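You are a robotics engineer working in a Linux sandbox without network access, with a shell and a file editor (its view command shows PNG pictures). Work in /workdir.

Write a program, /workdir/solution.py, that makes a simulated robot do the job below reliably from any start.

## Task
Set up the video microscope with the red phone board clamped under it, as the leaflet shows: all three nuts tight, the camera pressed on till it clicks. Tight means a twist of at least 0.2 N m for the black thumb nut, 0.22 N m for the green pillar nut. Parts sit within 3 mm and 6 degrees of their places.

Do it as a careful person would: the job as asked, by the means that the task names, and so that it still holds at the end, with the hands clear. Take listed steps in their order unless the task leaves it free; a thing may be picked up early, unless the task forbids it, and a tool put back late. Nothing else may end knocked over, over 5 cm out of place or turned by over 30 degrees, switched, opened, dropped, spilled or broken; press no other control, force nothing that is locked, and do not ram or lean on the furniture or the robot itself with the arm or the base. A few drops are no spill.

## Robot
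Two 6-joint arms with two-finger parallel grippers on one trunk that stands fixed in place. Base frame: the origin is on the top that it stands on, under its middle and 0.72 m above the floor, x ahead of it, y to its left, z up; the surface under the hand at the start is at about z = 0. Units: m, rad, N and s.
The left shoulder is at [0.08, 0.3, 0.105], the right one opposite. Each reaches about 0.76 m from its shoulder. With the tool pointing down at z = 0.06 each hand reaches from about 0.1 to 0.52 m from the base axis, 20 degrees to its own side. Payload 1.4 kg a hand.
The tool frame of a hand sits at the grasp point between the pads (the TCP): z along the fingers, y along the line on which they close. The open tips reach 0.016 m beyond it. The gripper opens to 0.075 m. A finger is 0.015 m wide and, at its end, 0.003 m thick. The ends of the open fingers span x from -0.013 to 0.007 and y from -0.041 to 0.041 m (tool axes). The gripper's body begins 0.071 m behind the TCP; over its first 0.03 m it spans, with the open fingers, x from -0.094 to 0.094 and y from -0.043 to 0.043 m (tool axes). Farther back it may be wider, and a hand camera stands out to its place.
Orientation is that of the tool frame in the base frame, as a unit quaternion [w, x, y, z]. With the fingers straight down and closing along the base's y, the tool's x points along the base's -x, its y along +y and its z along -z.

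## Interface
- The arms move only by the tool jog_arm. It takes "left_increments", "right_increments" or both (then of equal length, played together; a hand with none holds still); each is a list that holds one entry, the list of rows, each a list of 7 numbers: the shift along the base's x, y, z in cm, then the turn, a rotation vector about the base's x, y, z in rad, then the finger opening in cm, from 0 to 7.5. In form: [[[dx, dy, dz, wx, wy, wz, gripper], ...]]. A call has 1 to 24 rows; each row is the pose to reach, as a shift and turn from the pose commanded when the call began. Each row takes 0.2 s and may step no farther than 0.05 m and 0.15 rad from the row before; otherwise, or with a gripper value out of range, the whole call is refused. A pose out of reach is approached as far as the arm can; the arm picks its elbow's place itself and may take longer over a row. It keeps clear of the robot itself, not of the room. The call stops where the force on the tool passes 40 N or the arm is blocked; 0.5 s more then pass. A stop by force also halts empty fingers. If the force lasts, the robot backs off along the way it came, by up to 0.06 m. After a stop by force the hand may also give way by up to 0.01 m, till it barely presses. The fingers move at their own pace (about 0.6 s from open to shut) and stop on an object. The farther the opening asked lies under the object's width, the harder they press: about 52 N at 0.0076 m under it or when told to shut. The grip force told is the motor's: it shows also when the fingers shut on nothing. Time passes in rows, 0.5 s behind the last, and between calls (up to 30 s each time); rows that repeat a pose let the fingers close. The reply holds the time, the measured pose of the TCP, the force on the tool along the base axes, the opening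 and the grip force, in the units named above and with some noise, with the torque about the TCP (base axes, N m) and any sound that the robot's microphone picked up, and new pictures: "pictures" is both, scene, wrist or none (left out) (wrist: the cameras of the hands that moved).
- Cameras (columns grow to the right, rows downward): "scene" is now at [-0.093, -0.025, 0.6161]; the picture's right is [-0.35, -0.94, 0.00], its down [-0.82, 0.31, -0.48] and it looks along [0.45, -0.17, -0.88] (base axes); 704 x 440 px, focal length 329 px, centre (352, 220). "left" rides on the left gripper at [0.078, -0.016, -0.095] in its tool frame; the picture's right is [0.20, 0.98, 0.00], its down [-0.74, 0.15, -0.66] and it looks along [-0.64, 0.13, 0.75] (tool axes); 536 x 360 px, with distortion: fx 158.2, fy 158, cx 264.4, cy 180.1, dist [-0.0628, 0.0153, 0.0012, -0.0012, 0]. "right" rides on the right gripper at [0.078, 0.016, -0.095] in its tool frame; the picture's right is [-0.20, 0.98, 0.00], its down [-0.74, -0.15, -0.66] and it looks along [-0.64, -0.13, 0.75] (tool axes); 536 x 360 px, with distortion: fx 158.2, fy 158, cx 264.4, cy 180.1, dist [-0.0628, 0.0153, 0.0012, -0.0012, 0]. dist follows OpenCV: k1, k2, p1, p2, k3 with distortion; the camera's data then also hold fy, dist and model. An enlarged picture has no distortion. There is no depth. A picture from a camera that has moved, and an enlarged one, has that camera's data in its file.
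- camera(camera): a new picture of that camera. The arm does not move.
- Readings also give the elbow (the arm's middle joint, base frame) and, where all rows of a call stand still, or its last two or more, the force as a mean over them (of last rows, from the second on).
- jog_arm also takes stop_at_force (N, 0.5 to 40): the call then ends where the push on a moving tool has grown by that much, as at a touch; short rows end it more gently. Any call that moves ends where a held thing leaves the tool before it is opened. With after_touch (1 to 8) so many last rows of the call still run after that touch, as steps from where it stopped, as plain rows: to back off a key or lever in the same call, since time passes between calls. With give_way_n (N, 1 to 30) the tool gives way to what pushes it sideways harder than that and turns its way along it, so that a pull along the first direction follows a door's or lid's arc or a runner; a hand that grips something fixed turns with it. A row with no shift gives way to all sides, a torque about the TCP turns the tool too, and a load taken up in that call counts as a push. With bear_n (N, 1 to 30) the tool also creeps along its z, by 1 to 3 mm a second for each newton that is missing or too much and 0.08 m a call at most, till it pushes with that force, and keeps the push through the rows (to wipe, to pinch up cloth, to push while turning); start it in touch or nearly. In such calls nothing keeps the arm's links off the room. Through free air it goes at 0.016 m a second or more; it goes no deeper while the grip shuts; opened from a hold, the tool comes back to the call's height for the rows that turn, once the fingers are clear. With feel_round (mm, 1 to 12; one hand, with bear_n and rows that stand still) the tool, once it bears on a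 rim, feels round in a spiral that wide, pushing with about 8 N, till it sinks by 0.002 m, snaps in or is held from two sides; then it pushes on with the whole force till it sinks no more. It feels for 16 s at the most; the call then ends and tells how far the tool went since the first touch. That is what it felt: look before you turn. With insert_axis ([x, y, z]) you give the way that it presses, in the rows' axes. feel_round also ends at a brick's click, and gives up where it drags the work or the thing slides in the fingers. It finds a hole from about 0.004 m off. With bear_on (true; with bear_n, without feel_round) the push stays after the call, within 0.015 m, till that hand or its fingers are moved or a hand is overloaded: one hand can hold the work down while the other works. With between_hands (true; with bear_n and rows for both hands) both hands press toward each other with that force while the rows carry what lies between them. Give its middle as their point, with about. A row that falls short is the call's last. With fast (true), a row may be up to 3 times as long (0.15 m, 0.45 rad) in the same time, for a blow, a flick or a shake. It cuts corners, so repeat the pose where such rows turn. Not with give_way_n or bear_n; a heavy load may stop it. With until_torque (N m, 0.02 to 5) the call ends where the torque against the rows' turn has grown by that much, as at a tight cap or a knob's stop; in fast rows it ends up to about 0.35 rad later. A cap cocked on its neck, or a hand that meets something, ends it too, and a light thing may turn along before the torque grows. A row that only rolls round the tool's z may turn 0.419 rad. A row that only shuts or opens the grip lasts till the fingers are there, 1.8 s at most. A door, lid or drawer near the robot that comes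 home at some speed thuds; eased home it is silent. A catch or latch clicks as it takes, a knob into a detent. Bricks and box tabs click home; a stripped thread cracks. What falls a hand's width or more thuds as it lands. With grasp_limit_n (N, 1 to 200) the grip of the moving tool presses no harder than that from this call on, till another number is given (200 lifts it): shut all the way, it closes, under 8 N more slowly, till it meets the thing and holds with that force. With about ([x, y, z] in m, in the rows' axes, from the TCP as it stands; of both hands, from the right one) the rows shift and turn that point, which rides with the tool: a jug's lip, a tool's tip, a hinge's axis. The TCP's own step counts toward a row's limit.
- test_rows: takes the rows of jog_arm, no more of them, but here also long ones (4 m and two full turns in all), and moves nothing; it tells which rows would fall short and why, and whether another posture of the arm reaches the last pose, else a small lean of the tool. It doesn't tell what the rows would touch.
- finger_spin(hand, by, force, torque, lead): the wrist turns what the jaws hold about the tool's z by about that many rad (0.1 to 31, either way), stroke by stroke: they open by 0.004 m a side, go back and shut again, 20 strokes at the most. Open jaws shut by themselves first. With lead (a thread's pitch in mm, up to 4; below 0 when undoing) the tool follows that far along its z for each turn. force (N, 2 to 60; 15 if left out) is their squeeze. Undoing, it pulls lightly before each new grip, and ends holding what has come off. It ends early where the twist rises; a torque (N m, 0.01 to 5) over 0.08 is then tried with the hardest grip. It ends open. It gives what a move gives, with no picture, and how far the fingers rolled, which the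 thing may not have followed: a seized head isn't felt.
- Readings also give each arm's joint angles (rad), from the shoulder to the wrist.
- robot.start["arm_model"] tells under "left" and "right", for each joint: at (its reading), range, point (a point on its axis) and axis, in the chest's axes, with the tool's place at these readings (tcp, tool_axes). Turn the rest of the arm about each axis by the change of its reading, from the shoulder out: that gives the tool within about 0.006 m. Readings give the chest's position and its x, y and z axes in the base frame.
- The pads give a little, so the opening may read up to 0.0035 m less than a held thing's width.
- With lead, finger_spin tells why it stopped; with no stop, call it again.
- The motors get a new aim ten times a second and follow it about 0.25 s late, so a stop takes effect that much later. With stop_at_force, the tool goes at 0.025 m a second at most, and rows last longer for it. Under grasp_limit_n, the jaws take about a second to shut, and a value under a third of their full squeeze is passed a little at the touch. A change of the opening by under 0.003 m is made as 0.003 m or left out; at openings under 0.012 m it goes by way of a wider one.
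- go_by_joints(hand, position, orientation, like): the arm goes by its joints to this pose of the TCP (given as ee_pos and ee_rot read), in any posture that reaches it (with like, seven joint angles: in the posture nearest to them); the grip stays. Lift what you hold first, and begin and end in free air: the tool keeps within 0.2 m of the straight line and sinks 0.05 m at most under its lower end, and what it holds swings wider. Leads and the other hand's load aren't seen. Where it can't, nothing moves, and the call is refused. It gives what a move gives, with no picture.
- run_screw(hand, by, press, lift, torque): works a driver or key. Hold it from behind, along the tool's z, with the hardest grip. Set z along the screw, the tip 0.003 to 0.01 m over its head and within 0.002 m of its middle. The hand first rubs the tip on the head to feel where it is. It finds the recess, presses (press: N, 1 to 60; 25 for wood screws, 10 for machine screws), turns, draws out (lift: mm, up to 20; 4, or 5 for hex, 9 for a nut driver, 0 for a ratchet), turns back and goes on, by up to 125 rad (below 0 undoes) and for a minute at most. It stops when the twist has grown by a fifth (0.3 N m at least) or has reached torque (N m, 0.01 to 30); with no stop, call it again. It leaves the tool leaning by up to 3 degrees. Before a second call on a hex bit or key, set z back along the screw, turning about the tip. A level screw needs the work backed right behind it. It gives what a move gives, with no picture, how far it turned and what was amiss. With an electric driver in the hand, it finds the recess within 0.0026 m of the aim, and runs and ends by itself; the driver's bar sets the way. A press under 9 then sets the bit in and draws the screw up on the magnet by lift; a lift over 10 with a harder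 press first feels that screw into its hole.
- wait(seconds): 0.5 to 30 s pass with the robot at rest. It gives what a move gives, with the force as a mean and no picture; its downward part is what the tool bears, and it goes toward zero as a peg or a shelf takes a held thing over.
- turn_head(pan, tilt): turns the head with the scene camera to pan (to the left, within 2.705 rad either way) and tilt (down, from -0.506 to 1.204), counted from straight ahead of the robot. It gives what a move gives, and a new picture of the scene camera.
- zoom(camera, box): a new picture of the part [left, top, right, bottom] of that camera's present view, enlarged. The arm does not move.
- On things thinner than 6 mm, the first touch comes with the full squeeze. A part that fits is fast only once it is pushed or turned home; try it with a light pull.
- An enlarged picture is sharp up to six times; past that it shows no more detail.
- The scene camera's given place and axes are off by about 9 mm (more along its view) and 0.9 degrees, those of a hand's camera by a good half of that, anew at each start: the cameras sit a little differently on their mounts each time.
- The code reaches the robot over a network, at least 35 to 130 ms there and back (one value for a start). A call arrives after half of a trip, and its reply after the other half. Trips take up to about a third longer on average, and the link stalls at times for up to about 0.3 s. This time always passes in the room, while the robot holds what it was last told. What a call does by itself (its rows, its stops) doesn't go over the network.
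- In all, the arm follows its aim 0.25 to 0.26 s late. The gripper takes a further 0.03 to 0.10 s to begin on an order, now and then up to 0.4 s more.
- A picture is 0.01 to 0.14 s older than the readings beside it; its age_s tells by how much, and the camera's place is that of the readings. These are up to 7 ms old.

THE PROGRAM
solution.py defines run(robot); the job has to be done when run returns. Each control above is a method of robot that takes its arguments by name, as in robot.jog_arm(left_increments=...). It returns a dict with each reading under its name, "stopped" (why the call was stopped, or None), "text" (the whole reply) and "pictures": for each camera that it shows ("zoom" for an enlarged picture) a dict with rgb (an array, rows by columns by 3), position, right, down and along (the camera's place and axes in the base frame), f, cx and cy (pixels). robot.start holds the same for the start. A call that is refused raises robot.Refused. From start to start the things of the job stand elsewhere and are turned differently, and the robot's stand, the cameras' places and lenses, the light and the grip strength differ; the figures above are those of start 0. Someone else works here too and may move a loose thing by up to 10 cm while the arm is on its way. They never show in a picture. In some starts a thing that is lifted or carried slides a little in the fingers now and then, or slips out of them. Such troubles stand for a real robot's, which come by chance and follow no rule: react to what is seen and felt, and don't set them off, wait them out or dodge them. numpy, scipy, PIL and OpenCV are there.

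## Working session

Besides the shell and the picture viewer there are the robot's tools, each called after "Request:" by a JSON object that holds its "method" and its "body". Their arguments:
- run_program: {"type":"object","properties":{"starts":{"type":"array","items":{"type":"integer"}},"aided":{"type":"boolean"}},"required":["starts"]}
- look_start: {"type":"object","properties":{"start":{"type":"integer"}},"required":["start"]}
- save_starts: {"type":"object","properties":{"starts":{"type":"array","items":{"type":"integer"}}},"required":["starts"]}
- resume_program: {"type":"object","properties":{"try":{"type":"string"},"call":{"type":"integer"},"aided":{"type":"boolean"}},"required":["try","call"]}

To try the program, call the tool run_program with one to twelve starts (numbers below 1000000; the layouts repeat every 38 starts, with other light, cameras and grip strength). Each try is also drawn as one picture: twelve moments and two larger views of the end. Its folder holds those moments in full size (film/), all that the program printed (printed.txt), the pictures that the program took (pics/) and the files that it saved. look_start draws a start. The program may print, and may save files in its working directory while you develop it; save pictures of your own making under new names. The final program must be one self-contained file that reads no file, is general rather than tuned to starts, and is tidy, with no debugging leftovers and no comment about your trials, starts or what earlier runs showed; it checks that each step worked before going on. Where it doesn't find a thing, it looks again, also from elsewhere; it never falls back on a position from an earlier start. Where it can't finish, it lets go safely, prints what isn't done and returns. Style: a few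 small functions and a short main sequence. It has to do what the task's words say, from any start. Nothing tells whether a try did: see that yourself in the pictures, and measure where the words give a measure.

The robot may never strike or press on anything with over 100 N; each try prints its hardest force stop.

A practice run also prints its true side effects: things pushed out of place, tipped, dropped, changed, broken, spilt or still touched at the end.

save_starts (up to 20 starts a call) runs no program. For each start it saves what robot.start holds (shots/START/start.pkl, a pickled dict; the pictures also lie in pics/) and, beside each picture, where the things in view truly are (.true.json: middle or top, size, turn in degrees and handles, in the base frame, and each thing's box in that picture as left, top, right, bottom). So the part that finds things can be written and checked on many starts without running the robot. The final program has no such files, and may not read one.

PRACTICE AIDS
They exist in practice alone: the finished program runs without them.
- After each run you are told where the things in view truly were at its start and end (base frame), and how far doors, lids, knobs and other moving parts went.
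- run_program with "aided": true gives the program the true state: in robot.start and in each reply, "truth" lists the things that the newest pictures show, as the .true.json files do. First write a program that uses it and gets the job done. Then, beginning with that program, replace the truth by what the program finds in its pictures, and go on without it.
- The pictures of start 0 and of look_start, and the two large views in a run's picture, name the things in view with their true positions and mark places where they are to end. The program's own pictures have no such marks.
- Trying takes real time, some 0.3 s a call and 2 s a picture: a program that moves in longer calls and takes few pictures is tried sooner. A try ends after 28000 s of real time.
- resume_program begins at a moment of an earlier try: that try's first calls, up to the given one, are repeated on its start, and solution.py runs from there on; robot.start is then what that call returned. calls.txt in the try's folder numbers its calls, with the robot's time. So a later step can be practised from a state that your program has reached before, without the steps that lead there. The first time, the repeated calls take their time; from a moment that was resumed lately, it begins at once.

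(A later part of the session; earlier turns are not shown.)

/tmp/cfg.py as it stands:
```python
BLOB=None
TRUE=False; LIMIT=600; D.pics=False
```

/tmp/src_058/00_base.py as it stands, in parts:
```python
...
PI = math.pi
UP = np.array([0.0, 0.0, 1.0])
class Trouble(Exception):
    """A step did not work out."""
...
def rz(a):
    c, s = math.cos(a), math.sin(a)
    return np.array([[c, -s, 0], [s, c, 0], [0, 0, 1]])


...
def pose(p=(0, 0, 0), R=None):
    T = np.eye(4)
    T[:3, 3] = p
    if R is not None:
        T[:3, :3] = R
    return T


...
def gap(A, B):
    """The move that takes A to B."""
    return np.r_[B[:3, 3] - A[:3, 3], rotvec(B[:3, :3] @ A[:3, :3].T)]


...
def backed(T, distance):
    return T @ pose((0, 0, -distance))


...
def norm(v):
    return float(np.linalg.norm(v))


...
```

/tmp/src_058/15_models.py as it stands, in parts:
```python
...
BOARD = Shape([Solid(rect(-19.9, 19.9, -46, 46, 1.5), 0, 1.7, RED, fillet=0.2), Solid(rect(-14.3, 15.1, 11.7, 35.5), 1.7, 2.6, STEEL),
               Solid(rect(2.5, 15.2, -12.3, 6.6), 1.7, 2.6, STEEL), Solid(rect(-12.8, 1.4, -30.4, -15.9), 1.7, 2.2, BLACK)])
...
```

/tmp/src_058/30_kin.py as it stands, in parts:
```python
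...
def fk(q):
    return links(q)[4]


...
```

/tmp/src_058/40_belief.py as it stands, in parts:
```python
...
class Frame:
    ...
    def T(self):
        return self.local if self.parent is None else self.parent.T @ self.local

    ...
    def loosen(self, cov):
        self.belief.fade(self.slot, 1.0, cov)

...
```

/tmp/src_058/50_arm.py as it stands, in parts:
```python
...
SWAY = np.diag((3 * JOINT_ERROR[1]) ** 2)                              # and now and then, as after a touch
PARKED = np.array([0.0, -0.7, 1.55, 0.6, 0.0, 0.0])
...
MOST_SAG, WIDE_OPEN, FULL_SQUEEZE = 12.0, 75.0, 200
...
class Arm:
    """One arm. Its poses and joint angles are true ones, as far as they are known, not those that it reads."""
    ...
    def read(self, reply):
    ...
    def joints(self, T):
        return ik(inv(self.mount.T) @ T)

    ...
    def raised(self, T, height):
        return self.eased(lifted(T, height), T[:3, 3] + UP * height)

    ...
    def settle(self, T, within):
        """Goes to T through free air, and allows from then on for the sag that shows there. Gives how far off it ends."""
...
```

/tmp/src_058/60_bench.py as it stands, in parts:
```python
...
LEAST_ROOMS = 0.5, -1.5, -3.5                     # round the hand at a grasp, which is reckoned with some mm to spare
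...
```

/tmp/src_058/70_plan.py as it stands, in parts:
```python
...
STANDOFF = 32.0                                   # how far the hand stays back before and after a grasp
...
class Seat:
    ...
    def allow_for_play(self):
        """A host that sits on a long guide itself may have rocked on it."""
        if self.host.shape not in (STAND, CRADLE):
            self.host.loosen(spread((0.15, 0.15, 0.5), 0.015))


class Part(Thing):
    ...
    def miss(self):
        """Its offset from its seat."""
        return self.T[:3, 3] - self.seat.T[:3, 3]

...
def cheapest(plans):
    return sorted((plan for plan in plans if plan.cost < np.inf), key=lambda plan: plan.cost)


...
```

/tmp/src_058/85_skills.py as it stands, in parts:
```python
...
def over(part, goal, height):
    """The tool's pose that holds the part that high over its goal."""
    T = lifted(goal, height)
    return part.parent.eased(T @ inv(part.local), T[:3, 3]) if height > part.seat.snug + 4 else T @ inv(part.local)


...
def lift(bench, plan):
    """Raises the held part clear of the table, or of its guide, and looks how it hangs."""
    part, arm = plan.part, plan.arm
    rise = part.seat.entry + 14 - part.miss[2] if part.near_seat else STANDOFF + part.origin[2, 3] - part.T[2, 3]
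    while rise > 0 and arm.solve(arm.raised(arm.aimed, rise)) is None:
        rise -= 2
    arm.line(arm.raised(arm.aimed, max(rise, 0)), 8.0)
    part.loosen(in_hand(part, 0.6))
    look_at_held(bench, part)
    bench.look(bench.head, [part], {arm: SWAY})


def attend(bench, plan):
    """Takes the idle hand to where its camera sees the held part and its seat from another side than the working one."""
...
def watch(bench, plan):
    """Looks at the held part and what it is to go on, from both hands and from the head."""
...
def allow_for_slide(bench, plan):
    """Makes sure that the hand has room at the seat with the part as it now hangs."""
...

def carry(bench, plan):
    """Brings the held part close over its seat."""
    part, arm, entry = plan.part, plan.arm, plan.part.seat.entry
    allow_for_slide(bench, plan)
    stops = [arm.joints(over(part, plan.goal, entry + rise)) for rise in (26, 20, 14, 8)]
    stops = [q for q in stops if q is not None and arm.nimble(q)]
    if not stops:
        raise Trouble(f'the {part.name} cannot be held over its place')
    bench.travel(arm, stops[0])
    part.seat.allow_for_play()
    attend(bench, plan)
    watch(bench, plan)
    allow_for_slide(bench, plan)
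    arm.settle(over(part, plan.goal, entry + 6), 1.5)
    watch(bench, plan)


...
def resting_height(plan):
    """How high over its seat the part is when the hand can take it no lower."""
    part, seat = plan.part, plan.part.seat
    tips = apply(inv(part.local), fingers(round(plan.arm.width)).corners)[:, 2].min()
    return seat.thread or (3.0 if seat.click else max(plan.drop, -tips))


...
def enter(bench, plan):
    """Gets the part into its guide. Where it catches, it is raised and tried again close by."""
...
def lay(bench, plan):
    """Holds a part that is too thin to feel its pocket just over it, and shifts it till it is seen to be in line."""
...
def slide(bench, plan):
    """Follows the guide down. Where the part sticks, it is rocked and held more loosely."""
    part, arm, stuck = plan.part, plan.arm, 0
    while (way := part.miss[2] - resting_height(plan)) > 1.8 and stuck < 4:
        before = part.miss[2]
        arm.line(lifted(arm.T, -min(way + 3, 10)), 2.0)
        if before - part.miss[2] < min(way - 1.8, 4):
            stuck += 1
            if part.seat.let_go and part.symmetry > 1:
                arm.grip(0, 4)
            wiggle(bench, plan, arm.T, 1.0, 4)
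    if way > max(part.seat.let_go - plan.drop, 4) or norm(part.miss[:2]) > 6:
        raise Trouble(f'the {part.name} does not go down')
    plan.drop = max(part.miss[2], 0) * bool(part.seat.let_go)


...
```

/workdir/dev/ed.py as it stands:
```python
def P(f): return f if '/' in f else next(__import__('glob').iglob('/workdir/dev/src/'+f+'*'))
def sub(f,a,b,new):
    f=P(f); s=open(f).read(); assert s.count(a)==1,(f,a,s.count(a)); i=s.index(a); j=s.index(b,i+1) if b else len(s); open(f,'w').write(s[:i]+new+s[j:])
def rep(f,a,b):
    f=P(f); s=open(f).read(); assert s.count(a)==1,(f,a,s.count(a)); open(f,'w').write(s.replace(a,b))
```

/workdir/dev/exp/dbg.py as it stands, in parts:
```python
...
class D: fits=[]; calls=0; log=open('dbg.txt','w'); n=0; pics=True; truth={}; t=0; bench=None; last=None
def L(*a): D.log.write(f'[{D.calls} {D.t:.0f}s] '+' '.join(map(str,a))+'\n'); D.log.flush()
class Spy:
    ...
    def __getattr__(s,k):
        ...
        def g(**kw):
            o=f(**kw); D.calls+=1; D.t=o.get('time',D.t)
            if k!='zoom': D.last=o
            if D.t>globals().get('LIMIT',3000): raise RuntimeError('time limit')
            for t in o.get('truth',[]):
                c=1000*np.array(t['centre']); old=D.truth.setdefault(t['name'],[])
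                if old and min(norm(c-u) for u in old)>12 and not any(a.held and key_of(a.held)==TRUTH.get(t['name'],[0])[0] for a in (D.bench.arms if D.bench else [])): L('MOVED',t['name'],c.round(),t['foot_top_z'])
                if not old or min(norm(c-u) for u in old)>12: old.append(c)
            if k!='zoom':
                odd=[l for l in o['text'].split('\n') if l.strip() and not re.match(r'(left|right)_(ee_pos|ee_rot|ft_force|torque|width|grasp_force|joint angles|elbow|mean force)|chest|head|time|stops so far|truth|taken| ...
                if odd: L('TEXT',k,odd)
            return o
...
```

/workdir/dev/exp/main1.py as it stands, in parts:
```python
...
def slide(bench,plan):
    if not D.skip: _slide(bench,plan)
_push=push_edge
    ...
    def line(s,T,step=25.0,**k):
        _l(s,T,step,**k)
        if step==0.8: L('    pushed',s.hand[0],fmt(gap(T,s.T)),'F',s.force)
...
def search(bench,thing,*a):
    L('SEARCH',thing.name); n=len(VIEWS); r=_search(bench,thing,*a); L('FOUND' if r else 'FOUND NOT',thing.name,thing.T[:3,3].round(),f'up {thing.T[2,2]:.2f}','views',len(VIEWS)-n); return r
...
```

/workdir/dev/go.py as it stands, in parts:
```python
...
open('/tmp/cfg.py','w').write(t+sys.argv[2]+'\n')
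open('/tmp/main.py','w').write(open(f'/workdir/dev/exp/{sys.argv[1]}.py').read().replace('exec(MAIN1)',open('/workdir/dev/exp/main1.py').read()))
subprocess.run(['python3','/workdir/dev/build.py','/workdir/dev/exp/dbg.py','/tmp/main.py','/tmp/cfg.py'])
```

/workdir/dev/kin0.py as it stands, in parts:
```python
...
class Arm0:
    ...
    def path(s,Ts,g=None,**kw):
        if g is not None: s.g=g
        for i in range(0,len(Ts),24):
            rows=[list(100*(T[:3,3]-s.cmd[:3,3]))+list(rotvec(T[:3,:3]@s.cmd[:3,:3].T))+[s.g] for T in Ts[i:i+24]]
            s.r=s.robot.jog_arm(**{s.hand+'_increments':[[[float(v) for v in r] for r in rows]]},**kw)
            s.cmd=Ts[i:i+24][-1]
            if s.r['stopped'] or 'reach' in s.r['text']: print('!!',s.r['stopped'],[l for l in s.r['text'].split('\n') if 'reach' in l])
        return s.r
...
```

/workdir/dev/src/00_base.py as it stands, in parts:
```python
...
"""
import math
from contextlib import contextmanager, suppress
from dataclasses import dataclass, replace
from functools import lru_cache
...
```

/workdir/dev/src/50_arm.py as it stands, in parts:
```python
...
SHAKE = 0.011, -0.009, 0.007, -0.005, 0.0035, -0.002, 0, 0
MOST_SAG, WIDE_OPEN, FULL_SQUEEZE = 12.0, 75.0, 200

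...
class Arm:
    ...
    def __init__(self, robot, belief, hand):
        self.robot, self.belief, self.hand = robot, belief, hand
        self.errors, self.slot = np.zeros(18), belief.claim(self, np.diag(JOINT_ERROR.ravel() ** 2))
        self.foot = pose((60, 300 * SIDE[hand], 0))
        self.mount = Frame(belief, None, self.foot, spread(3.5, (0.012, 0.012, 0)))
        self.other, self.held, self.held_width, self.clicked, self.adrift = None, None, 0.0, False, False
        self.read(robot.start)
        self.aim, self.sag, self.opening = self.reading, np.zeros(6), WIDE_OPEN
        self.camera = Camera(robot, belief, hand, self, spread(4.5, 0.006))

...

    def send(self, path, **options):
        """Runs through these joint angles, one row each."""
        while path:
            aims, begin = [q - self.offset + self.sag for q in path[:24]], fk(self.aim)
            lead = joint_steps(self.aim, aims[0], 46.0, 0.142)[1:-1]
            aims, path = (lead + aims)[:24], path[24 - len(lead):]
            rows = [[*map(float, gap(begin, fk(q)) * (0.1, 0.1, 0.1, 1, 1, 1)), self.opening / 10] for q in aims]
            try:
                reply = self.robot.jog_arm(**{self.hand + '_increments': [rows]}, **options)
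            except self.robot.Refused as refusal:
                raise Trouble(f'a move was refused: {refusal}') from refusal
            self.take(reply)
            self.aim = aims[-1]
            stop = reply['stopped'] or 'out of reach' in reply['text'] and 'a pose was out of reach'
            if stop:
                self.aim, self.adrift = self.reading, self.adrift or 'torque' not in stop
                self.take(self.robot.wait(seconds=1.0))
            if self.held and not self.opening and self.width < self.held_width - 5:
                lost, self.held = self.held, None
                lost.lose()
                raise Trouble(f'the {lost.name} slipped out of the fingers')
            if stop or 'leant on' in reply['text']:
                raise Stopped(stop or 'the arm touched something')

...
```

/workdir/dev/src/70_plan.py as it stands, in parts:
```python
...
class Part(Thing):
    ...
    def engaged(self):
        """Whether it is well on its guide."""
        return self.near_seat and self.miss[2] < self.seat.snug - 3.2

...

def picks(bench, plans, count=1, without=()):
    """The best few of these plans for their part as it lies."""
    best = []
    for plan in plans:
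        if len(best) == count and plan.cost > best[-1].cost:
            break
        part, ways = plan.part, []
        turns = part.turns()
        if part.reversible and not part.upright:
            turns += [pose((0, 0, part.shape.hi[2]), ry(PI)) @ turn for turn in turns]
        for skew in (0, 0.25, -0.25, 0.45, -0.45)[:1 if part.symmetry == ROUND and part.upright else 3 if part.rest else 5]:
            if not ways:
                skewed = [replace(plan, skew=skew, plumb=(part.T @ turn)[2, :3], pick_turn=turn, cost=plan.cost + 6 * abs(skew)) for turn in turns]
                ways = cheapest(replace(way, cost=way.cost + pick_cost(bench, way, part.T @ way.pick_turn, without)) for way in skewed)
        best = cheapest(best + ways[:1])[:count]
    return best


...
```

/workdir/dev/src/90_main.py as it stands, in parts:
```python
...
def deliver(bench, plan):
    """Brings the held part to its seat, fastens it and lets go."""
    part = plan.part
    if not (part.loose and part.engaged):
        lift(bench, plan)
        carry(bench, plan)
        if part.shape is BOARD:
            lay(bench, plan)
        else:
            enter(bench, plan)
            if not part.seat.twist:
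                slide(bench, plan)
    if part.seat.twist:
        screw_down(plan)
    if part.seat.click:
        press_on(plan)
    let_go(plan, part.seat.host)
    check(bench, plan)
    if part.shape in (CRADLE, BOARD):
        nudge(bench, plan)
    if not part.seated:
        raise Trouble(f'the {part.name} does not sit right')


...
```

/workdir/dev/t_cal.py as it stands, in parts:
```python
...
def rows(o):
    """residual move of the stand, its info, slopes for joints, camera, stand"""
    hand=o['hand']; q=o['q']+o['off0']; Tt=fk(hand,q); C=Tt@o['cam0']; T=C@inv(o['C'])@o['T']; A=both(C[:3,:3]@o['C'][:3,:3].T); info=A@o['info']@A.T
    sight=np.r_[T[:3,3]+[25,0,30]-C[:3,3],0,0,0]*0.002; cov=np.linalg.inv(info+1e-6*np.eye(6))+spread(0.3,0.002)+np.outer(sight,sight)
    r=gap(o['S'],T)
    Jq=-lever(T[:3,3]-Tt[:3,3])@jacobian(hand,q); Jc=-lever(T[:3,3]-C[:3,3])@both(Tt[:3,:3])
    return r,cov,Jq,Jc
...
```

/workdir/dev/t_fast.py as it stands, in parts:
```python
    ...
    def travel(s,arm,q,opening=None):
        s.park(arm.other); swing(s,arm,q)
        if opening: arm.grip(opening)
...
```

```bash
cd /workdir; cat > /tmp/ed24.py <<'EOF'
exec(open('/workdir/dev/ed.py').read())
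rep('00','import math\n','import math\nimport re\n')
# ---- arm
rep('50','''    def send(self, path, **options):
        """Runs through these joint angles, one row each."""
        while path:
            aims, begin = [q - self.offset + self.sag for q in path[:24]], fk(self.aim)
''','''    def rows(self, aims, opening):
        """The argument that sends this hand through these readings of its joints."""
        steps = [gap(fk(self.aim), fk(q)) * (0.1, 0.1, 0.1, 1, 1, 1) for q in aims]
        return {self.hand + '_increments': [[[*map(float, step), opening / 10] for step in steps]]}

    def admits(self, path, opening):
        """Asks the robot whether these joint angles keep the arm far enough from its own body."""
        aims = [q - self.offset for q in path]
        if (key := (np.round(aims, 3).tobytes(), opening)) not in self.verdicts:
            turned, text = np.r_[aims[0][0], PARKED[1:5], aims[0][5]], ''
            lead = [*np.linspace(self.aim, turned, 4)[1:], *np.linspace(turned, aims[0], 7)[1:-1]]
            with suppress(self.robot.Refused):
                text = self.robot.test_rows(**self.rows(lead + aims, opening))['text']
            short = re.search(r"(\\d+) \\(row \\d+: the arm would meet the robot's body", text)
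            self.verdicts[key] = not short or int(short[1]) <= len(lead)
        return self.verdicts[key]

    def send(self, path, **options):
        """Runs through these joint angles, one row each. The robot takes a deep sag under a load for a block; that is let pass."""
        while path:
            aims = [q - self.offset + self.sag for q in path[:24]]
''')
rep('50','''            rows = [[*map(float, gap(begin, fk(q)) * (0.1, 0.1, 0.1, 1, 1, 1)), self.opening / 10] for q in aims]
            try:
                reply = self.robot.jog_arm(**{self.hand + '_increments': [rows]}, **options)
''','''            try:
                reply = self.robot.jog_arm(**self.rows(aims, self.opening), **options)
''')
rep('50','''            if stop:
                self.aim, self.adrift''','''            sagged = self.held and 'blocked' in str(stop) and norm(gap(fk(self.aim), fk(self.reading))[:3]) < DEEPEST_SAG
            if stop:
                self.aim, self.adrift''')
rep('50',"            if stop or 'leant on' in reply['text']:","            if stop and not sagged or 'leant on' in reply['text']:")
rep('50',"MOST_SAG, WIDE_OPEN, FULL_SQUEEZE = 12.0, 75.0, 200","MOST_SAG, DEEPEST_SAG, WIDE_OPEN, FULL_SQUEEZE = 12.0, 26.0, 75.0, 200")
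rep('50',"self.aim, self.sag, self.opening = self.reading, np.zeros(6), WIDE_OPEN","self.aim, self.sag, self.opening, self.verdicts = self.reading, np.zeros(6), WIDE_OPEN, {}")
# ---- plan
rep('70',"self.miss[2] < self.seat.snug - 3.2","self.miss[2] < self.seat.snug - (7 if self.seat.let_go else 3.2)")
rep('70','''def picks(bench, plans, count=1, without=()):''','''def admitted(bench, plan):
    """Whether the robot lets the hand take the part; it is asked about a part close to its body once a try has failed."""
    part, tool, play = plan.part, plan.part.T @ plan.pick_turn @ plan.approach, bench.least_room - LEAST_ROOMS[-1]
    if not part.failed or tool[0, 3] > 150:
        return True
    poses = [backed(tool, STANDOFF), tool, *(pose(play * (rz(k * PI / 2)[0] - UP)) @ tool for k in range(4))]
    return plan.arm.admits([q for T in poses if (q := plan.arm.joints(T)) is not None], plan.opening)


def picks(bench, plans, count=1, without=()):''')
rep('70','''for way in skewed)
        best = cheapest(best + ways[:1])[:count]''','''for way in skewed)
                ways = list(islice((way for way in ways if admitted(bench, way)), 1))
        best = cheapest(best + ways)[:count]''')
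# ---- skills
rep('85','''    rise = part.seat.entry + 14 - part.miss[2] if part.near_seat else STANDOFF + part.origin[2, 3] - part.T[2, 3]
''','''    rise = STANDOFF + part.origin[2, 3] - part.T[2, 3]
    if norm(part.miss[:2]) < 50 and part.miss[2] > -6:
        rise = max(rise * (not part.near_seat), part.seat.entry + 14 - part.miss[2])
''')
rep('85','''def carry(bench, plan):
    """Brings the held part close over its seat."""''','''def line_up(bench, plan):
    """Lowers the held part from some way over its guide to just over it."""
    watch(bench, plan)
    allow_for_slide(bench, plan)
    plan.arm.settle(over(plan.part, plan.goal, plan.part.seat.entry + 6), 1.5)
    watch(bench, plan)


def carry(bench, plan):
    """Brings the held part close over its seat; how far the arm sags under it is found out higher up."""''')
rep('85','''    bench.travel(arm, stops[0])
    part.seat.allow_for_play()
    attend(bench, plan)
    watch(bench, plan)
    allow_for_slide(bench, plan)
    arm.settle(over(part, plan.goal, entry + 6), 1.5)
    watch(bench, plan)
''','''    bench.travel(arm, stops[0])
    with suppress(Stopped):
        arm.settle(arm.aimed, 5.0)
    part.seat.allow_for_play()
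    attend(bench, plan)
    line_up(bench, plan)
''')
rep('85','''    """Follows the guide down. Where the part sticks, it is rocked and held more loosely."""
    part, arm, stuck = plan.part, plan.arm, 0
    while (way := part.miss[2] - resting_height(plan)) > 1.8 and stuck < 4:
''','''    """Follows the guide down, and tells whether that worked. Where the part sticks, it is rocked and held more loosely."""
    part, arm, stuck = plan.part, plan.arm, 0
    while (way := part.miss[2] - resting_height(plan)) > 1.8 and stuck < 4 and (part.engaged or norm(part.miss[:2]) < 5):
''')
rep('85','''    if way > max(part.seat.let_go - plan.drop, 4) or norm(part.miss[:2]) > 6:
        raise Trouble(f'the {part.name} does not go down')
    plan.drop = max(part.miss[2], 0) * bool(part.seat.let_go)
''','''    return way <= max(part.seat.let_go - plan.drop, 4) and norm(part.miss[:2]) <= 6


def insert(bench, plan):
    """Takes the part into its guide and down it. One that only rides on the rim is raised and lined up anew."""
    part, arm = plan.part, plan.arm
    for _ in range(3):
        enter(bench, plan)
        if part.seat.twist:
            return
        if slide(bench, plan):
            plan.drop = max(part.miss[2], 0) * bool(part.seat.let_go)
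            return
        if part.engaged:
            break
        arm.line(arm.raised(arm.T, part.seat.entry + 14 - part.miss[2]), 4.0)
        arm.loosen(SWAY)
        line_up(bench, plan)
    raise Trouble(f'the {part.name} does not go down')
''')
rep('90','''        if part.shape is BOARD:
            lay(bench, plan)
        else:
            enter(bench, plan)
            if not part.seat.twist:
                slide(bench, plan)
''','''        if part.shape is BOARD:
            lay(bench, plan)
        else:
            insert(bench, plan)
''')
rep('/workdir/dev/exp/main1.py','''    if not D.skip: _slide(bench,plan)''','''    return D.skip or _slide(bench,plan)''')
EOF
python3 /tmp/ed24.py; cat dev/go.py; cat dev/build.py; cat dev/t_fast.py | cut -c1-200; grep -n "rise = " -B3 -A6 dev/src/85_skills.py | head -30
```

```text
"""go.py MAIN 'python settings' [checkpoint file]"""
import sys,base64,subprocess,re
t='BLOB=None\n'
if len(sys.argv)>3: t=f"BLOB={base64.b64encode(open(sys.argv[3],'rb').read())!r}\nCALL={re.findall(r'_(\d+)\.z',sys.argv[3])[0]}\n"
open('/tmp/cfg.py','w').write(t+sys.argv[2]+'\n')
open('/tmp/main.py','w').write(open(f'/workdir/dev/exp/{sys.argv[1]}.py').read().replace('exec(MAIN1)',open('/workdir/dev/exp/main1.py').read()))
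subprocess.run(['python3','/workdir/dev/build.py','/workdir/dev/exp/dbg.py','/tmp/main.py','/tmp/cfg.py'])
"""build.py [experiment.py ...]: solution.py = dev/src/*.py (+ experiment files, which may redefine run)"""
import glob, sys
text=''.join(open(f).read() for f in sorted(glob.glob('/workdir/dev/src/*.py'))).rstrip()+'\n'
for f in sys.argv[1:]: text+='\n\n'+open(f).read()
compile(text,'solution.py','exec'); open('/workdir/solution.py','w').write(text); print(len(text.split('\n')),'lines')
# fast dry runs (no routes): t_fast.py SEED JITTER N...   JITTER 0 = the layout as it is
import sys; A=sys.argv[1:]; sys.argv=['x']
exec(open('/workdir/dev/t_plan.py').read())
import builtins
def shuffle(b,rng,size):
    for p in b.parts:
        if p.rest or not p.found: continue
        for _ in range(30):
            T=pose(p.middle*(1,1,0)+rng.normal(0,size,3)*(1,1,0),rz(rng.uniform(0,2*PI)))@pose(-p.shape.middle*(1,1,0)); P=apply(T,p.shape.points); c=apply(T,p.shape.middle)
            if c[0]>90 and min(norm(c[:2]-a.foot[:2,3]) for a in b.arms)<630 and b.clutter.distance(P).min()>15 and min(s.distance(apply(inv(U),P)).min() for s,U in b.scene(p)+[(FOOT,a.foot) for a in 
                p.put(None,T,spread(.3,.003)); break
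def teleport():
    global attend
    def swing(s,arm,q): arm.reading=arm.aim=q-arm.offset; arm.sag=np.zeros(6)
    def travel(s,arm,q,opening=None):
        s.park(arm.other); swing(s,arm,q)
        if opening: arm.grip(opening)
    Bench.swing,Bench.travel=swing,travel; attend=lambda b,p:None
def make(seed,jit,n):
    b,parts=state(n); rng=np.random.default_rng([seed,int(n)]); [setattr(a,"adrift",False) for a in b.arms]
    for a in b.arms: a.errors[:6]=rng.normal(0,1.3,6)*JOINT_ERROR[0]; a.reading=a.aim=PARKED-a.offset
    if os.environ.get('J3'):
        for a in b.arms: a.errors[3]=float(os.environ['J3']); a.reading=a.aim=PARKED-a.offset
    if jit: shuffle(b,rng,jit)
    return b,parts
if A:
    for n in A[2:]: state(n)
    dry(); os.environ.get('ROUTES') or teleport(); ONLY=eval(os.environ.get('ONLY','range(16)'))
    for n in A[2:]:
        b,parts=make(int(A[0]),float(A[1]),n); OUT=[]; t0=time.time(); D.rows=0
        for k,p in enumerate(parts):
            try:
                if k not in ONLY: raise Trouble('')
                if not p.found: OUT.append(key_of(p)+' unknown'); raise Trouble('')
                at=f'{p.middle[:2].round()} {math.degrees(yaw_of(p.T)):.0f}'; install(b,p)
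            except (Trouble,Hopeless) as t:
                if str(t): OUT.append('!!'+str(t)+at)
                p.put(p.seat.host,p.seat.T,spread(.3,.003)); p.seated=p.found=True; [setattr(a,'held',None) for a in b.arms]
        out=[o for k,o in enumerate(OUT) if o not in OUT[max(k-2,0):k]]
        builtins.print(A[0],A[1],n,b.stand.T[:2,3].round(),f'{time.time()-t0:.0f}s {len(OUT)}:',', '.join(o for o in out if os.environ.get('ALL') or re.search(r'[!+[]|VIA| c|k-?\d|t-[3-9]|t70',o)),flu
113-def lift(bench, plan):
114-    """Raises the held part clear of the table, or of its guide, and looks how it hangs."""
115-    part, arm = plan.part, plan.arm
116:    rise = STANDOFF + part.origin[2, 3] - part.T[2, 3]
117-    if norm(part.miss[:2]) < 50 and part.miss[2] > -6:
118:        rise = max(rise * (not part.near_seat), part.seat.entry + 14 - part.miss[2])
119-    while rise > 0 and arm.solve(arm.raised(arm.aimed, rise)) is None:
120-        rise -= 2
121-    arm.line(arm.raised(arm.aimed, max(rise, 0)), 8.0)
122-    part.loosen(in_hand(part, 0.6))
123-    look_at_held(bench, part)
124-    bench.look(bench.head, [part], {arm: SWAY})
```

```bash
cd /workdir; python3 - <<'EOF'
exec(open('/workdir/dev/ed.py').read())
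rep('85',"rise = max(rise * (not part.near_seat), part.seat.entry + 14 - part.miss[2])","rise = max(rise, part.seat.entry + 14 - part.miss[2])")
EOF
sed -n 1,60p dev/t_plan.py | cut -c1-220; export OMP_NUM_THREADS=1; timeout 200 python3 dev/t_fast.py 1 0 9 2>&1 | tail -5 | cut -c1-600; head -3 runs/05[3-9]_start*/dbg.txt | grep WALL | head -3; for r in runs/058_start7[7-9] runs/058_start8[0-8]; do grep -h "DONE\|WALL" $r/dbg.txt | tr '\n' ' '; echo; done
```

```text
# offline kinematic dry run: t_plan.py N...  (views from runs/035_startN or the newest run of that start; cached in dev/cache)
import sys; ARGS=sys.argv[1:]; __name__='x'
exec(open('/workdir/dev/t_find.py').read())
def state(n):
    f=f'/workdir/dev/cache/{n}.z'
    if not os.path.exists(f):
        b,parts,truth=offline(os.path.dirname(sorted(glob.glob(f'runs/*_start{n}/views.pkl'))[-1])); survey_table(b); del b.head.mosaic
        for p in parts:
            c=[T for k,T in truth if k==key_of(p)]
            if p.found and c:
                T=min(c,key=lambda T:norm(T[:3,3]-p.T[:3,3])); b.belief.observe(p.slope()[:2],np.eye(2)/2,(T[:2,3]-p.T[:2,3])/2)
        shift=np.zeros(3)
        import json
        for fn in glob.glob(f'/workdir/shots/{n}/pics/*.true.json'): truth+=[truth_pose(t) for t in json.load(open(fn))['things'] if t['name'] in TRUTH]
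        for p in parts:
            c=[T for k,T in truth if k==key_of(p) and not any(q.found and key_of(q)==k and norm(q.T[:3,3]-T[:3,3])<35 for q in parts)]
            if not p.found and c: p.put(None,pose(shift)@c[0],spread(1,0.01)); p.found=p.mapped=True; mark(p,b.surveys)
        b.clutter=Clutter(b.surveys); b.robot=None
        for x in (*b.arms,b.head,*[a.camera for a in b.arms]): x.robot=None
        os.chdir('/tmp'); save('c',(b,b.stand,parts)); os.chdir('/workdir'); os.system(f'mv /tmp/ck_c_0.z {f}')
    r=Rob(); r.start=pickle.load(open('/workdir/shots/0/start.pkl','rb')); init=Clutter.__init__
    b,_,parts=restore(r,base64.b64encode(open(f,'rb').read())); Clutter.__init__=init
    for a in b.arms: a.reading=a.aim=PARKED.copy(); a.errors[:]=0
    h=b.clutter.height
    if not ((h>8)&(h<72)).any():
        rows=np.arange(len(h))[:,None]; tall=h==72; behind=rows-np.maximum.accumulate(np.where(~tall,rows,-99)); last=np.flatnonzero((~tall).any(1)).max()-3
        cols=np.flatnonzero((~tall).any(0)); inner=np.zeros(h.shape,bool); inner[:last,cols[0]+3:cols[-1]-3]=True
        b.clutter.set_heights(np.where(tall&(behind<15)&inner,2*behind+2,h))
    return b,parts
def dry():
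    global screw_down,print,choose,check,tamp,wiggle
    def send(s,path,**k):
        for a,c in zip([s.target]+list(path),path):
            g=gap(s.tool(a),s.tool(c))
            if norm(g[:3])>50 or norm(g[3:])>0.15: OUT.append(f'!ROW({norm(g[:3]):.0f},{norm(g[3:]):.2f})')
        if len(path): s.reading=s.aim=path[-1]-s.offset
        D.rows+=len(path)+3; s.width=s.opening or s.width; s.clicked=True
    def grip(s,o,*a): s.opening=o; s.width=o or D.plan.pinch.width-1.5
    Arm.send,Arm.grip,Arm.settle=send,grip,_settle; Bench.look=lambda s,c,things,*a:things
    def screw_down(plan): plan.part.loose=False
    def print(*a): OUT.append('!'+str(a[0]).replace('; trying again','')[:60])
    _c=choose; _a=attend
    def att(b,pl):
        t=time.time(); _a(b,pl); o=pl.arm.other; w=o.camera.T[:3,3]-pl.part.seat.T[:3,3]-UP*pl.part.seat.entry
        if os.environ.get('ATT'): OUT.append('!parked' if np.abs(o.q-PARKED).max()<.1 else f'+{key_of(pl.part)[:3]} {norm(w):.0f}/{math.degrees(math.asin(unit(w)[2])):.0f} {time.time()-t:.0f}s')
    globals()['attend']=att
    def choose(b,p):
        t=time.time(); D.plan=pl=_c(b,p); t=time.time()-t; q=pl.part
        OUT.append(('' if q is p else '+')+f"{key_of(q)[:4]} {pl.arm.hand[0]}{pinch_no(q,pl)}t{math.degrees(math.asin(-pl.grasp[2,0])):.0f}"+(f' lean{math.degrees(pl.lean):.0f}' if pl.lean else ' LIE' if pl.stopover is n
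    def check(b,pl): p=pl.part; p.put(p.seat.host,p.seat.T,spread(.3,.003)); p.seated=p.found=True
if ARGS:
    S=[(n,state(n)) for n in ARGS]; dry(); import builtins
    for n,(b,parts) in S:
        OUT=[]; t0=time.time(); D.rows=0
        for p in parts:
            try:
                if not p.found: OUT.append(key_of(p)+' unknown'); raise Trouble('')
                install(b,p)
            except (Trouble,Hopeless) as t: OUT.append('!!'+str(t)); p.put(p.seat.host,p.seat.T,spread(.3,.003)); p.seated=p.found=True; [setattr(a,'held',None) for a in b.arms]
        out=[o for k,o in enumerate(OUT) if o not in OUT[max(k-2,0):k]]
1 0 9 [279. -85.] 44s 19: long l0t-10 VIA, oran r0t56k14 c3.2 VIA, brac r0t0 VIA
[0 0s] WALL 20:50:50
[0 0s] WALL 20:50:43
[0 0s] WALL 20:50:51
[0 0s] WALL 03:56:49 [1070 1929s] DONE cpu 264 04:43:43 
[0 0s] WALL 03:56:37 [1054 2021s] DONE cpu 319 04:45:01 
[0 0s] WALL 03:56:35 [1067 1953s] DONE cpu 321 04:45:08 
[0 0s] WALL 03:56:49 [1000 1994s] DONE cpu 325 04:43:59 
[0 0s] WALL 03:56:36 
[0 0s] WALL 03:56:28 
[0 0s] WALL 03:56:49 [1081 1905s] DONE cpu 280 04:43:01 
[0 0s] WALL 03:56:28 
[0 0s] WALL 03:56:45 [983 1830s] DONE cpu 251 04:41:34 
[0 0s] WALL 03:56:28 [1228 2404s] DONE cpu 451 04:52:07 
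[0 0s] WALL 03:56:28 [1046 2083s] DONE cpu 366 04:46:14 
```

```bash
cd /workdir; cat >> dev/exp/main1.py <<'EOF'
_admits=Arm.admits
def admits(s,path,opening):
    n=D.calls; r=_admits(s,path,opening)
    if D.calls>n: L('ADMITS',r,path[1].round(2),opening)
    return r
Arm.admits=admits
EOF
python3 - <<'EOF'
s=open('/workdir/dev/exp/dbg.py').read()
s=s.replace("            if k!='zoom': D.last=o\n","            if k=='test_rows': return o\n            if k!='zoom': D.last=o\n")
open('/workdir/dev/exp/dbg.py','w').write(s)
EOF
python3 dev/go.py main1 "TODO=range(16); TROUBLES=30; TRUE=False; LIMIT=3600; D.pics=False"; cp -r dev/src /tmp/src_060
```

```text
2955 lines
```

Request:
{"method": "run_program", "body": {"starts": [81,83,85], "aided": true}}

```text
start 81: the program ran to its end; ended at 2450 s after 1336 calls; force stops 0; side effects: none; picture: runs/060_start81/film.png
truly, at the start (base frame, m): teal board cradle middle [0.151, 0.079, 0.004], turned -55.0 degrees; red phone board middle [0.293, 0.02, 0.01], turned -102.0 degrees; gold board clamp middle [0.339, 0.182, 0.004], turned 18.0 degrees; gold board clamp middle [0.268, 0.16, 0.004], turned 65.0 degrees; long black spacer middle [0.364, -0.037, 0.028], turned -120.0 degrees; short orange spacer middle [-0.014, -0.19, 0.01], turned -55.0 degrees; white ring lamp middle [0.284, -0.355, 0.011], turned -93.0 degrees; grey focus arm middle [0.107, -0.444, 0.02], turned -66.0 degrees; black zoom lens middle [0.239, -0.494, 0.043], turned -62.0 degrees; black monitor bracket middle [0.046, -0.559, 0.012], turned -177.0 degrees; thick silver washer middle [0.386, -0.229, 0.003], turned -61.0 degrees; small white monitor middle [0.419, 0.057, 0.043], turned -51.0 degrees; black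 thumb nut middle [0.351, -0.174, 0.008], turned -51.0 degrees; black thumb nut middle [0.003, -0.078, 0.008], turned 157.0 degrees; blue microscope camera middle [0.394, -0.47, 0.02], turned -133.0 degrees; green pillar nut middle [0.28, -0.607, 0.008], turned 27.0 degrees
truly, at the end (base frame, m): teal board cradle middle [0.175, -0.184, 0.02], turned -91.0 degrees; red phone board middle [0.175, -0.183, 0.023], turned -91.0 degrees; gold board clamp middle [0.176, -0.118, 0.026], turned 89.0 degrees; gold board clamp middle [0.174, -0.249, 0.026], turned -91.0 degrees; long black spacer middle [0.258, -0.186, 0.043], turned 178.0 degrees; white ring lamp middle [0.209, -0.185, 0.082], turned -91.0 degrees; grey focus arm middle [0.211, -0.185, 0.132], turned -91.0 degrees; black zoom lens middle [0.175, -0.184, 0.137], turned 11.0 degrees; black monitor bracket middle [0.257, -0.249, 0.164], turned -91.0 degrees; thick silver washer middle [0.258, -0.186, 0.179], turned -69.0 degrees; small white monitor middle [0.256, -0.27, 0.196], turned -91.0 degrees; black thumb nut middle [0.177, -0.118, 0.038], turned -20.0 degrees; black thumb nut middle [0.174, -0.25, 0.038], turned 36.0 degrees; blue microscope camera middle [0.175, -0.184, 0.19], turned -61.0 degrees; green pillar nut middle [0.258, -0.185, 0.189], turned -21.0 degrees

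start 83: the program ran to its end; ended at 1931 s after 1032 calls; force stops 0; side effects: none; picture: runs/060_start83/film.png
truly, at the start (base frame, m): teal board cradle middle [0.125, -0.123, 0.004], turned 74.0 degrees; red phone board middle [0.356, 0.034, 0.01], turned -75.0 degrees; gold board clamp middle [0.129, -0.021, 0.004], turned -63.0 degrees; gold board clamp middle [0.199, -0.027, 0.004], turned -6.0 degrees; long black spacer middle [0.447, 0.023, 0.028], turned -26.0 degrees; short orange spacer middle [0.227, 0.035, 0.01], turned 128.0 degrees; white ring lamp middle [0.466, -0.226, 0.011], turned -13.0 degrees; grey focus arm middle [0.324, -0.348, 0.02], turned -69.0 degrees; black zoom lens middle [0.46, -0.394, 0.043], turned 160.0 degrees; black monitor bracket middle [0.171, -0.45, 0.012], turned -17.0 degrees; thick silver washer middle [0.162, -0.28, 0.003], turned -14.0 degrees; small white monitor middle [0.598, -0.114, 0.043], turned -68.0 degrees; black thumb nut middle [0.501, -0.09, 0.008], turned 45.0 degrees; black thumb nut middle [0.384, 0.19, 0.008], turned -174.0 degrees; blue microscope camera middle [0.472, -0.496, 0.02], turned 159.0 degrees; green pillar nut middle [0.262, -0.552, 0.008], turned -15.0 degrees
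truly, at the end (base frame, m): teal board cradle middle [0.277, -0.186, 0.02], turned 90.0 degrees; red phone board middle [0.277, -0.186, 0.023], turned -90.0 degrees; gold board clamp middle [0.277, -0.12, 0.026], turned 90.0 degrees; gold board clamp middle [0.277, -0.251, 0.026], turned -89.0 degrees; long black spacer middle [0.359, -0.185, 0.043], turned -91.0 degrees; white ring lamp middle [0.311, -0.185, 0.082], turned -90.0 degrees; grey focus arm middle [0.313, -0.184, 0.132], turned -91.0 degrees; black zoom lens middle [0.276, -0.184, 0.137], turned -170.0 degrees; black monitor bracket middle [0.358, -0.249, 0.164], turned -91.0 degrees; thick silver washer middle [0.36, -0.185, 0.179], turned -88.0 degrees; small white monitor middle [0.358, -0.27, 0.196], turned -91.0 degrees; black thumb nut middle [0.277, -0.119, 0.038], turned 30.0 degrees; black thumb nut middle [0.276, -0.251, 0.038], turned 106.0 degrees; blue microscope camera middle [0.276, -0.184, 0.19], turned -140.0 degrees; green pillar nut middle [0.36, -0.185, 0.189], turned -24.0 degrees

start 85: the program ran to its end; ended at 2021 s after 1063 calls; force stops 0; side effects: none; picture: runs/060_start85/film.png
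truly, at the start (base frame, m): teal board cradle middle [0.468, -0.009, 0.004], turned -37.0 degrees; red phone board middle [0.306, 0.141, 0.01], turned -61.0 degrees; gold board clamp middle [0.332, 0.272, 0.004], turned 118.0 degrees; gold board clamp middle [0.21, 0.062, 0.004], turned 48.0 degrees; long black spacer middle [0.066, 0.164, 0.028], turned 148.0 degrees; short orange spacer middle [0.587, 0.029, 0.01], turned 42.0 degrees; white ring lamp middle [0.461, -0.217, 0.011], turned -3.0 degrees; grey focus arm middle [0.263, -0.315, 0.02], turned -82.0 degrees; black zoom lens middle [0.359, -0.405, 0.043], turned 23.0 degrees; black monitor bracket middle [0.237, -0.502, 0.012], turned -89.0 degrees; thick silver washer middle [0.365, -0.251, 0.003], turned 118.0 degrees; small white monitor middle [0.53, 0.12, 0.043], turned -61.0 degrees; black thumb nut middle [0.421, 0.107, 0.008], turned 2.0 degrees; black thumb nut middle [0.052, 0.103, 0.008], turned -128.0 degrees; blue microscope camera middle [0.413, -0.491, 0.02], turned 25.0 degrees; green pillar nut middle [0.184, -0.231, 0.008], turned -100.0 degrees
truly, at the end (base frame, m): teal board cradle middle [0.277, -0.086, 0.02], turned -90.0 degrees; red phone board middle [0.277, -0.086, 0.023], turned -90.0 degrees; gold board clamp middle [0.277, -0.151, 0.026], turned -89.0 degrees; gold board clamp middle [0.277, -0.02, 0.026], turned 90.0 degrees; long black spacer middle [0.36, -0.085, 0.043], turned -180.0 degrees; short orange spacer middle [0.36, -0.085, 0.103], turned 0.0 degrees; white ring lamp middle [0.311, -0.085, 0.082], turned -90.0 degrees; grey focus arm middle [0.313, -0.085, 0.132], turned -91.0 degrees; black zoom lens middle [0.276, -0.084, 0.137], turned 85.0 degrees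; black monitor bracket middle [0.359, -0.149, 0.164], turned -91.0 degrees; thick silver washer middle [0.36, -0.085, 0.179], turned 137.0 degrees; small white monitor middle [0.358, -0.169, 0.196], turned -91.0 degrees; black thumb nut middle [0.277, -0.151, 0.038], turned 60.0 degrees; black thumb nut middle [0.277, -0.019, 0.038], turned 154.0 degrees; blue microscope camera middle [0.276, -0.084, 0.19], turned 103.0 degrees; green pillar nut middle [0.36, -0.085, 0.189], turned -108.0 degrees
```

```bash
cd /workdir; python3 dev/sum.py 060 | cut -c1-900; grep -h "ADMITS" runs/060_start85/dbg.txt | cut -c1-120 | head -20; grep -c ADMITS runs/060_start*/dbg.txt; grep -c "TEXT.*blocked" runs/060_start*/dbg.txt; grep TROUBLE runs/060_start*/dbg.txt | cut -c1-300
```

```text
060_start81 MISSING ['focus arm', 'monitor bracket'] SEARCH focus arm FOUND focus arm [ 154. -424.   -0.] up 1.00 views 6 SEARCH monitor bracket FOUND monitor bracket [ 115. -556.   -0.] up 1.00 views 6 STAND [ 179. -184.] 1  |cradl r0t0  |board r0t0 
  clamp@226 r0t30 ok taps3 
  clamp@282 l0t0 STOP  |clamp r0t20  |thumb r0t0 
  thumb@435 r0t40 STOP 
  thumb@458 r0t10 ok taps2 
  long@568 l0t62 rock !624 the long spacer does not go down in [deliver, insert] ok 
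  lamp@630 r0t30d48 fell48 moved:lamp ok 
  orang@674 r0t-20 STOP 
  orang@695 l0t45d12 fell12 ok  |focus r0t30  |brack r0t30  |washe l0t45  |green r0t30  |lens r0t40  |camer r0t40 
  monit@1060 l4t58 !1234 the monitor does not go onto its guide in [deliver, insert, enter, enter] 
  monit@1245 l1t62 ok taps6 (0.0 -0.2 -2.1) DONE cpu 304 05:58:13 2450s
060_start83 STAND [ 278. -188.] 0  |cradl r0t0  |board r0t0 
  clamp@147 l1t30 ok taps2  |clamp r0t0 
  thumb@227 r0t0 moved:thumb far#204r(25.0 37.1 13.3 ) !233 the left thumb nut is not where it was in [fetch, make_sure] 
  thumb@233 r0t30 !236 the left thumb nut is not where it was in [fetch, make_sure] 
  thumb@236 l0t40 ok taps2  |thumb r0t30 
  long@451 l0t58d24 rock fell24 moved:long ok 
  lamp@517 r0t20d60 fell60 moved:lamp ok 
  orang@563 r0t20d36 fell36 moved:orang ok 
  focus@607 r0t40 rock ok 
  brack@656 r0t0 STOP  |brack l0t58 
  washe@722 r0t-30 far#453r(1.5 4.1 0.9 ) rock ok taps2 
  green@790 r0t40 moved:washe ok  |lens r0t45  |camer r0t40 
  monit@982 l1t70 moved:monit ok (0.1 -0.4 -2.0) DONE cpu 244 05:45:29 1930s
060_start85 STAND [281. -80.] 1  |cradl l0t20  |board l0t10 
  clamp@161 r0t0 !167 the left gold clamp is not where it was in [fetch, make_sure] SEARCH left gold clamp FOUND left gold clamp [168. 154.  -0.] up 1.00 views 1  |clamp l0t20 
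  clamp@215 l1t-10 moved:MOVED ok  |thumb r0t0  |thumb r0t30 
  long@441 l0t-10 STOP  |long r0t62  |lamp r0t58 
  orang@578 r0t56s14 STOP 
  orang@598 r0t30d36 fell36 moved:orang ok  |focus r0t30 
  brack@685 r0t0 STOP  |brack l0t58 
  washe@747 r0t53 ok (1.5 -0.8 -0.6)  |green r0t30  |lens r0t45  |camer r0t20 
  monit@998 l0t62 far#671r(11.0 5.4 1.2 ) ok taps3 DONE cpu 314 05:47:24 2021s
runs/060_start81/dbg.txt:0
runs/060_start83/dbg.txt:0
runs/060_start85/dbg.txt:0
runs/060_start81/dbg.txt:58
runs/060_start83/dbg.txt:0
runs/060_start85/dbg.txt:0
runs/060_start81/dbg.txt:[624 1160s] TROUBLE the long spacer does not go down; trying again in ['deliver', 'insert']
runs/060_start81/dbg.txt:[1234 2271s] TROUBLE the monitor does not go onto its guide; trying again in ['deliver', 'insert', 'enter', 'enter']
runs/060_start83/dbg.txt:[233 340s] TROUBLE the left thumb nut is not where it was; trying again in ['fetch', 'make_sure']
runs/060_start83/dbg.txt:[236 352s] TROUBLE the left thumb nut is not where it was; trying again in ['fetch', 'make_sure']
runs/060_start85/dbg.txt:[167 260s] TROUBLE the left gold clamp is not where it was; trying again in ['fetch', 'make_sure']
```

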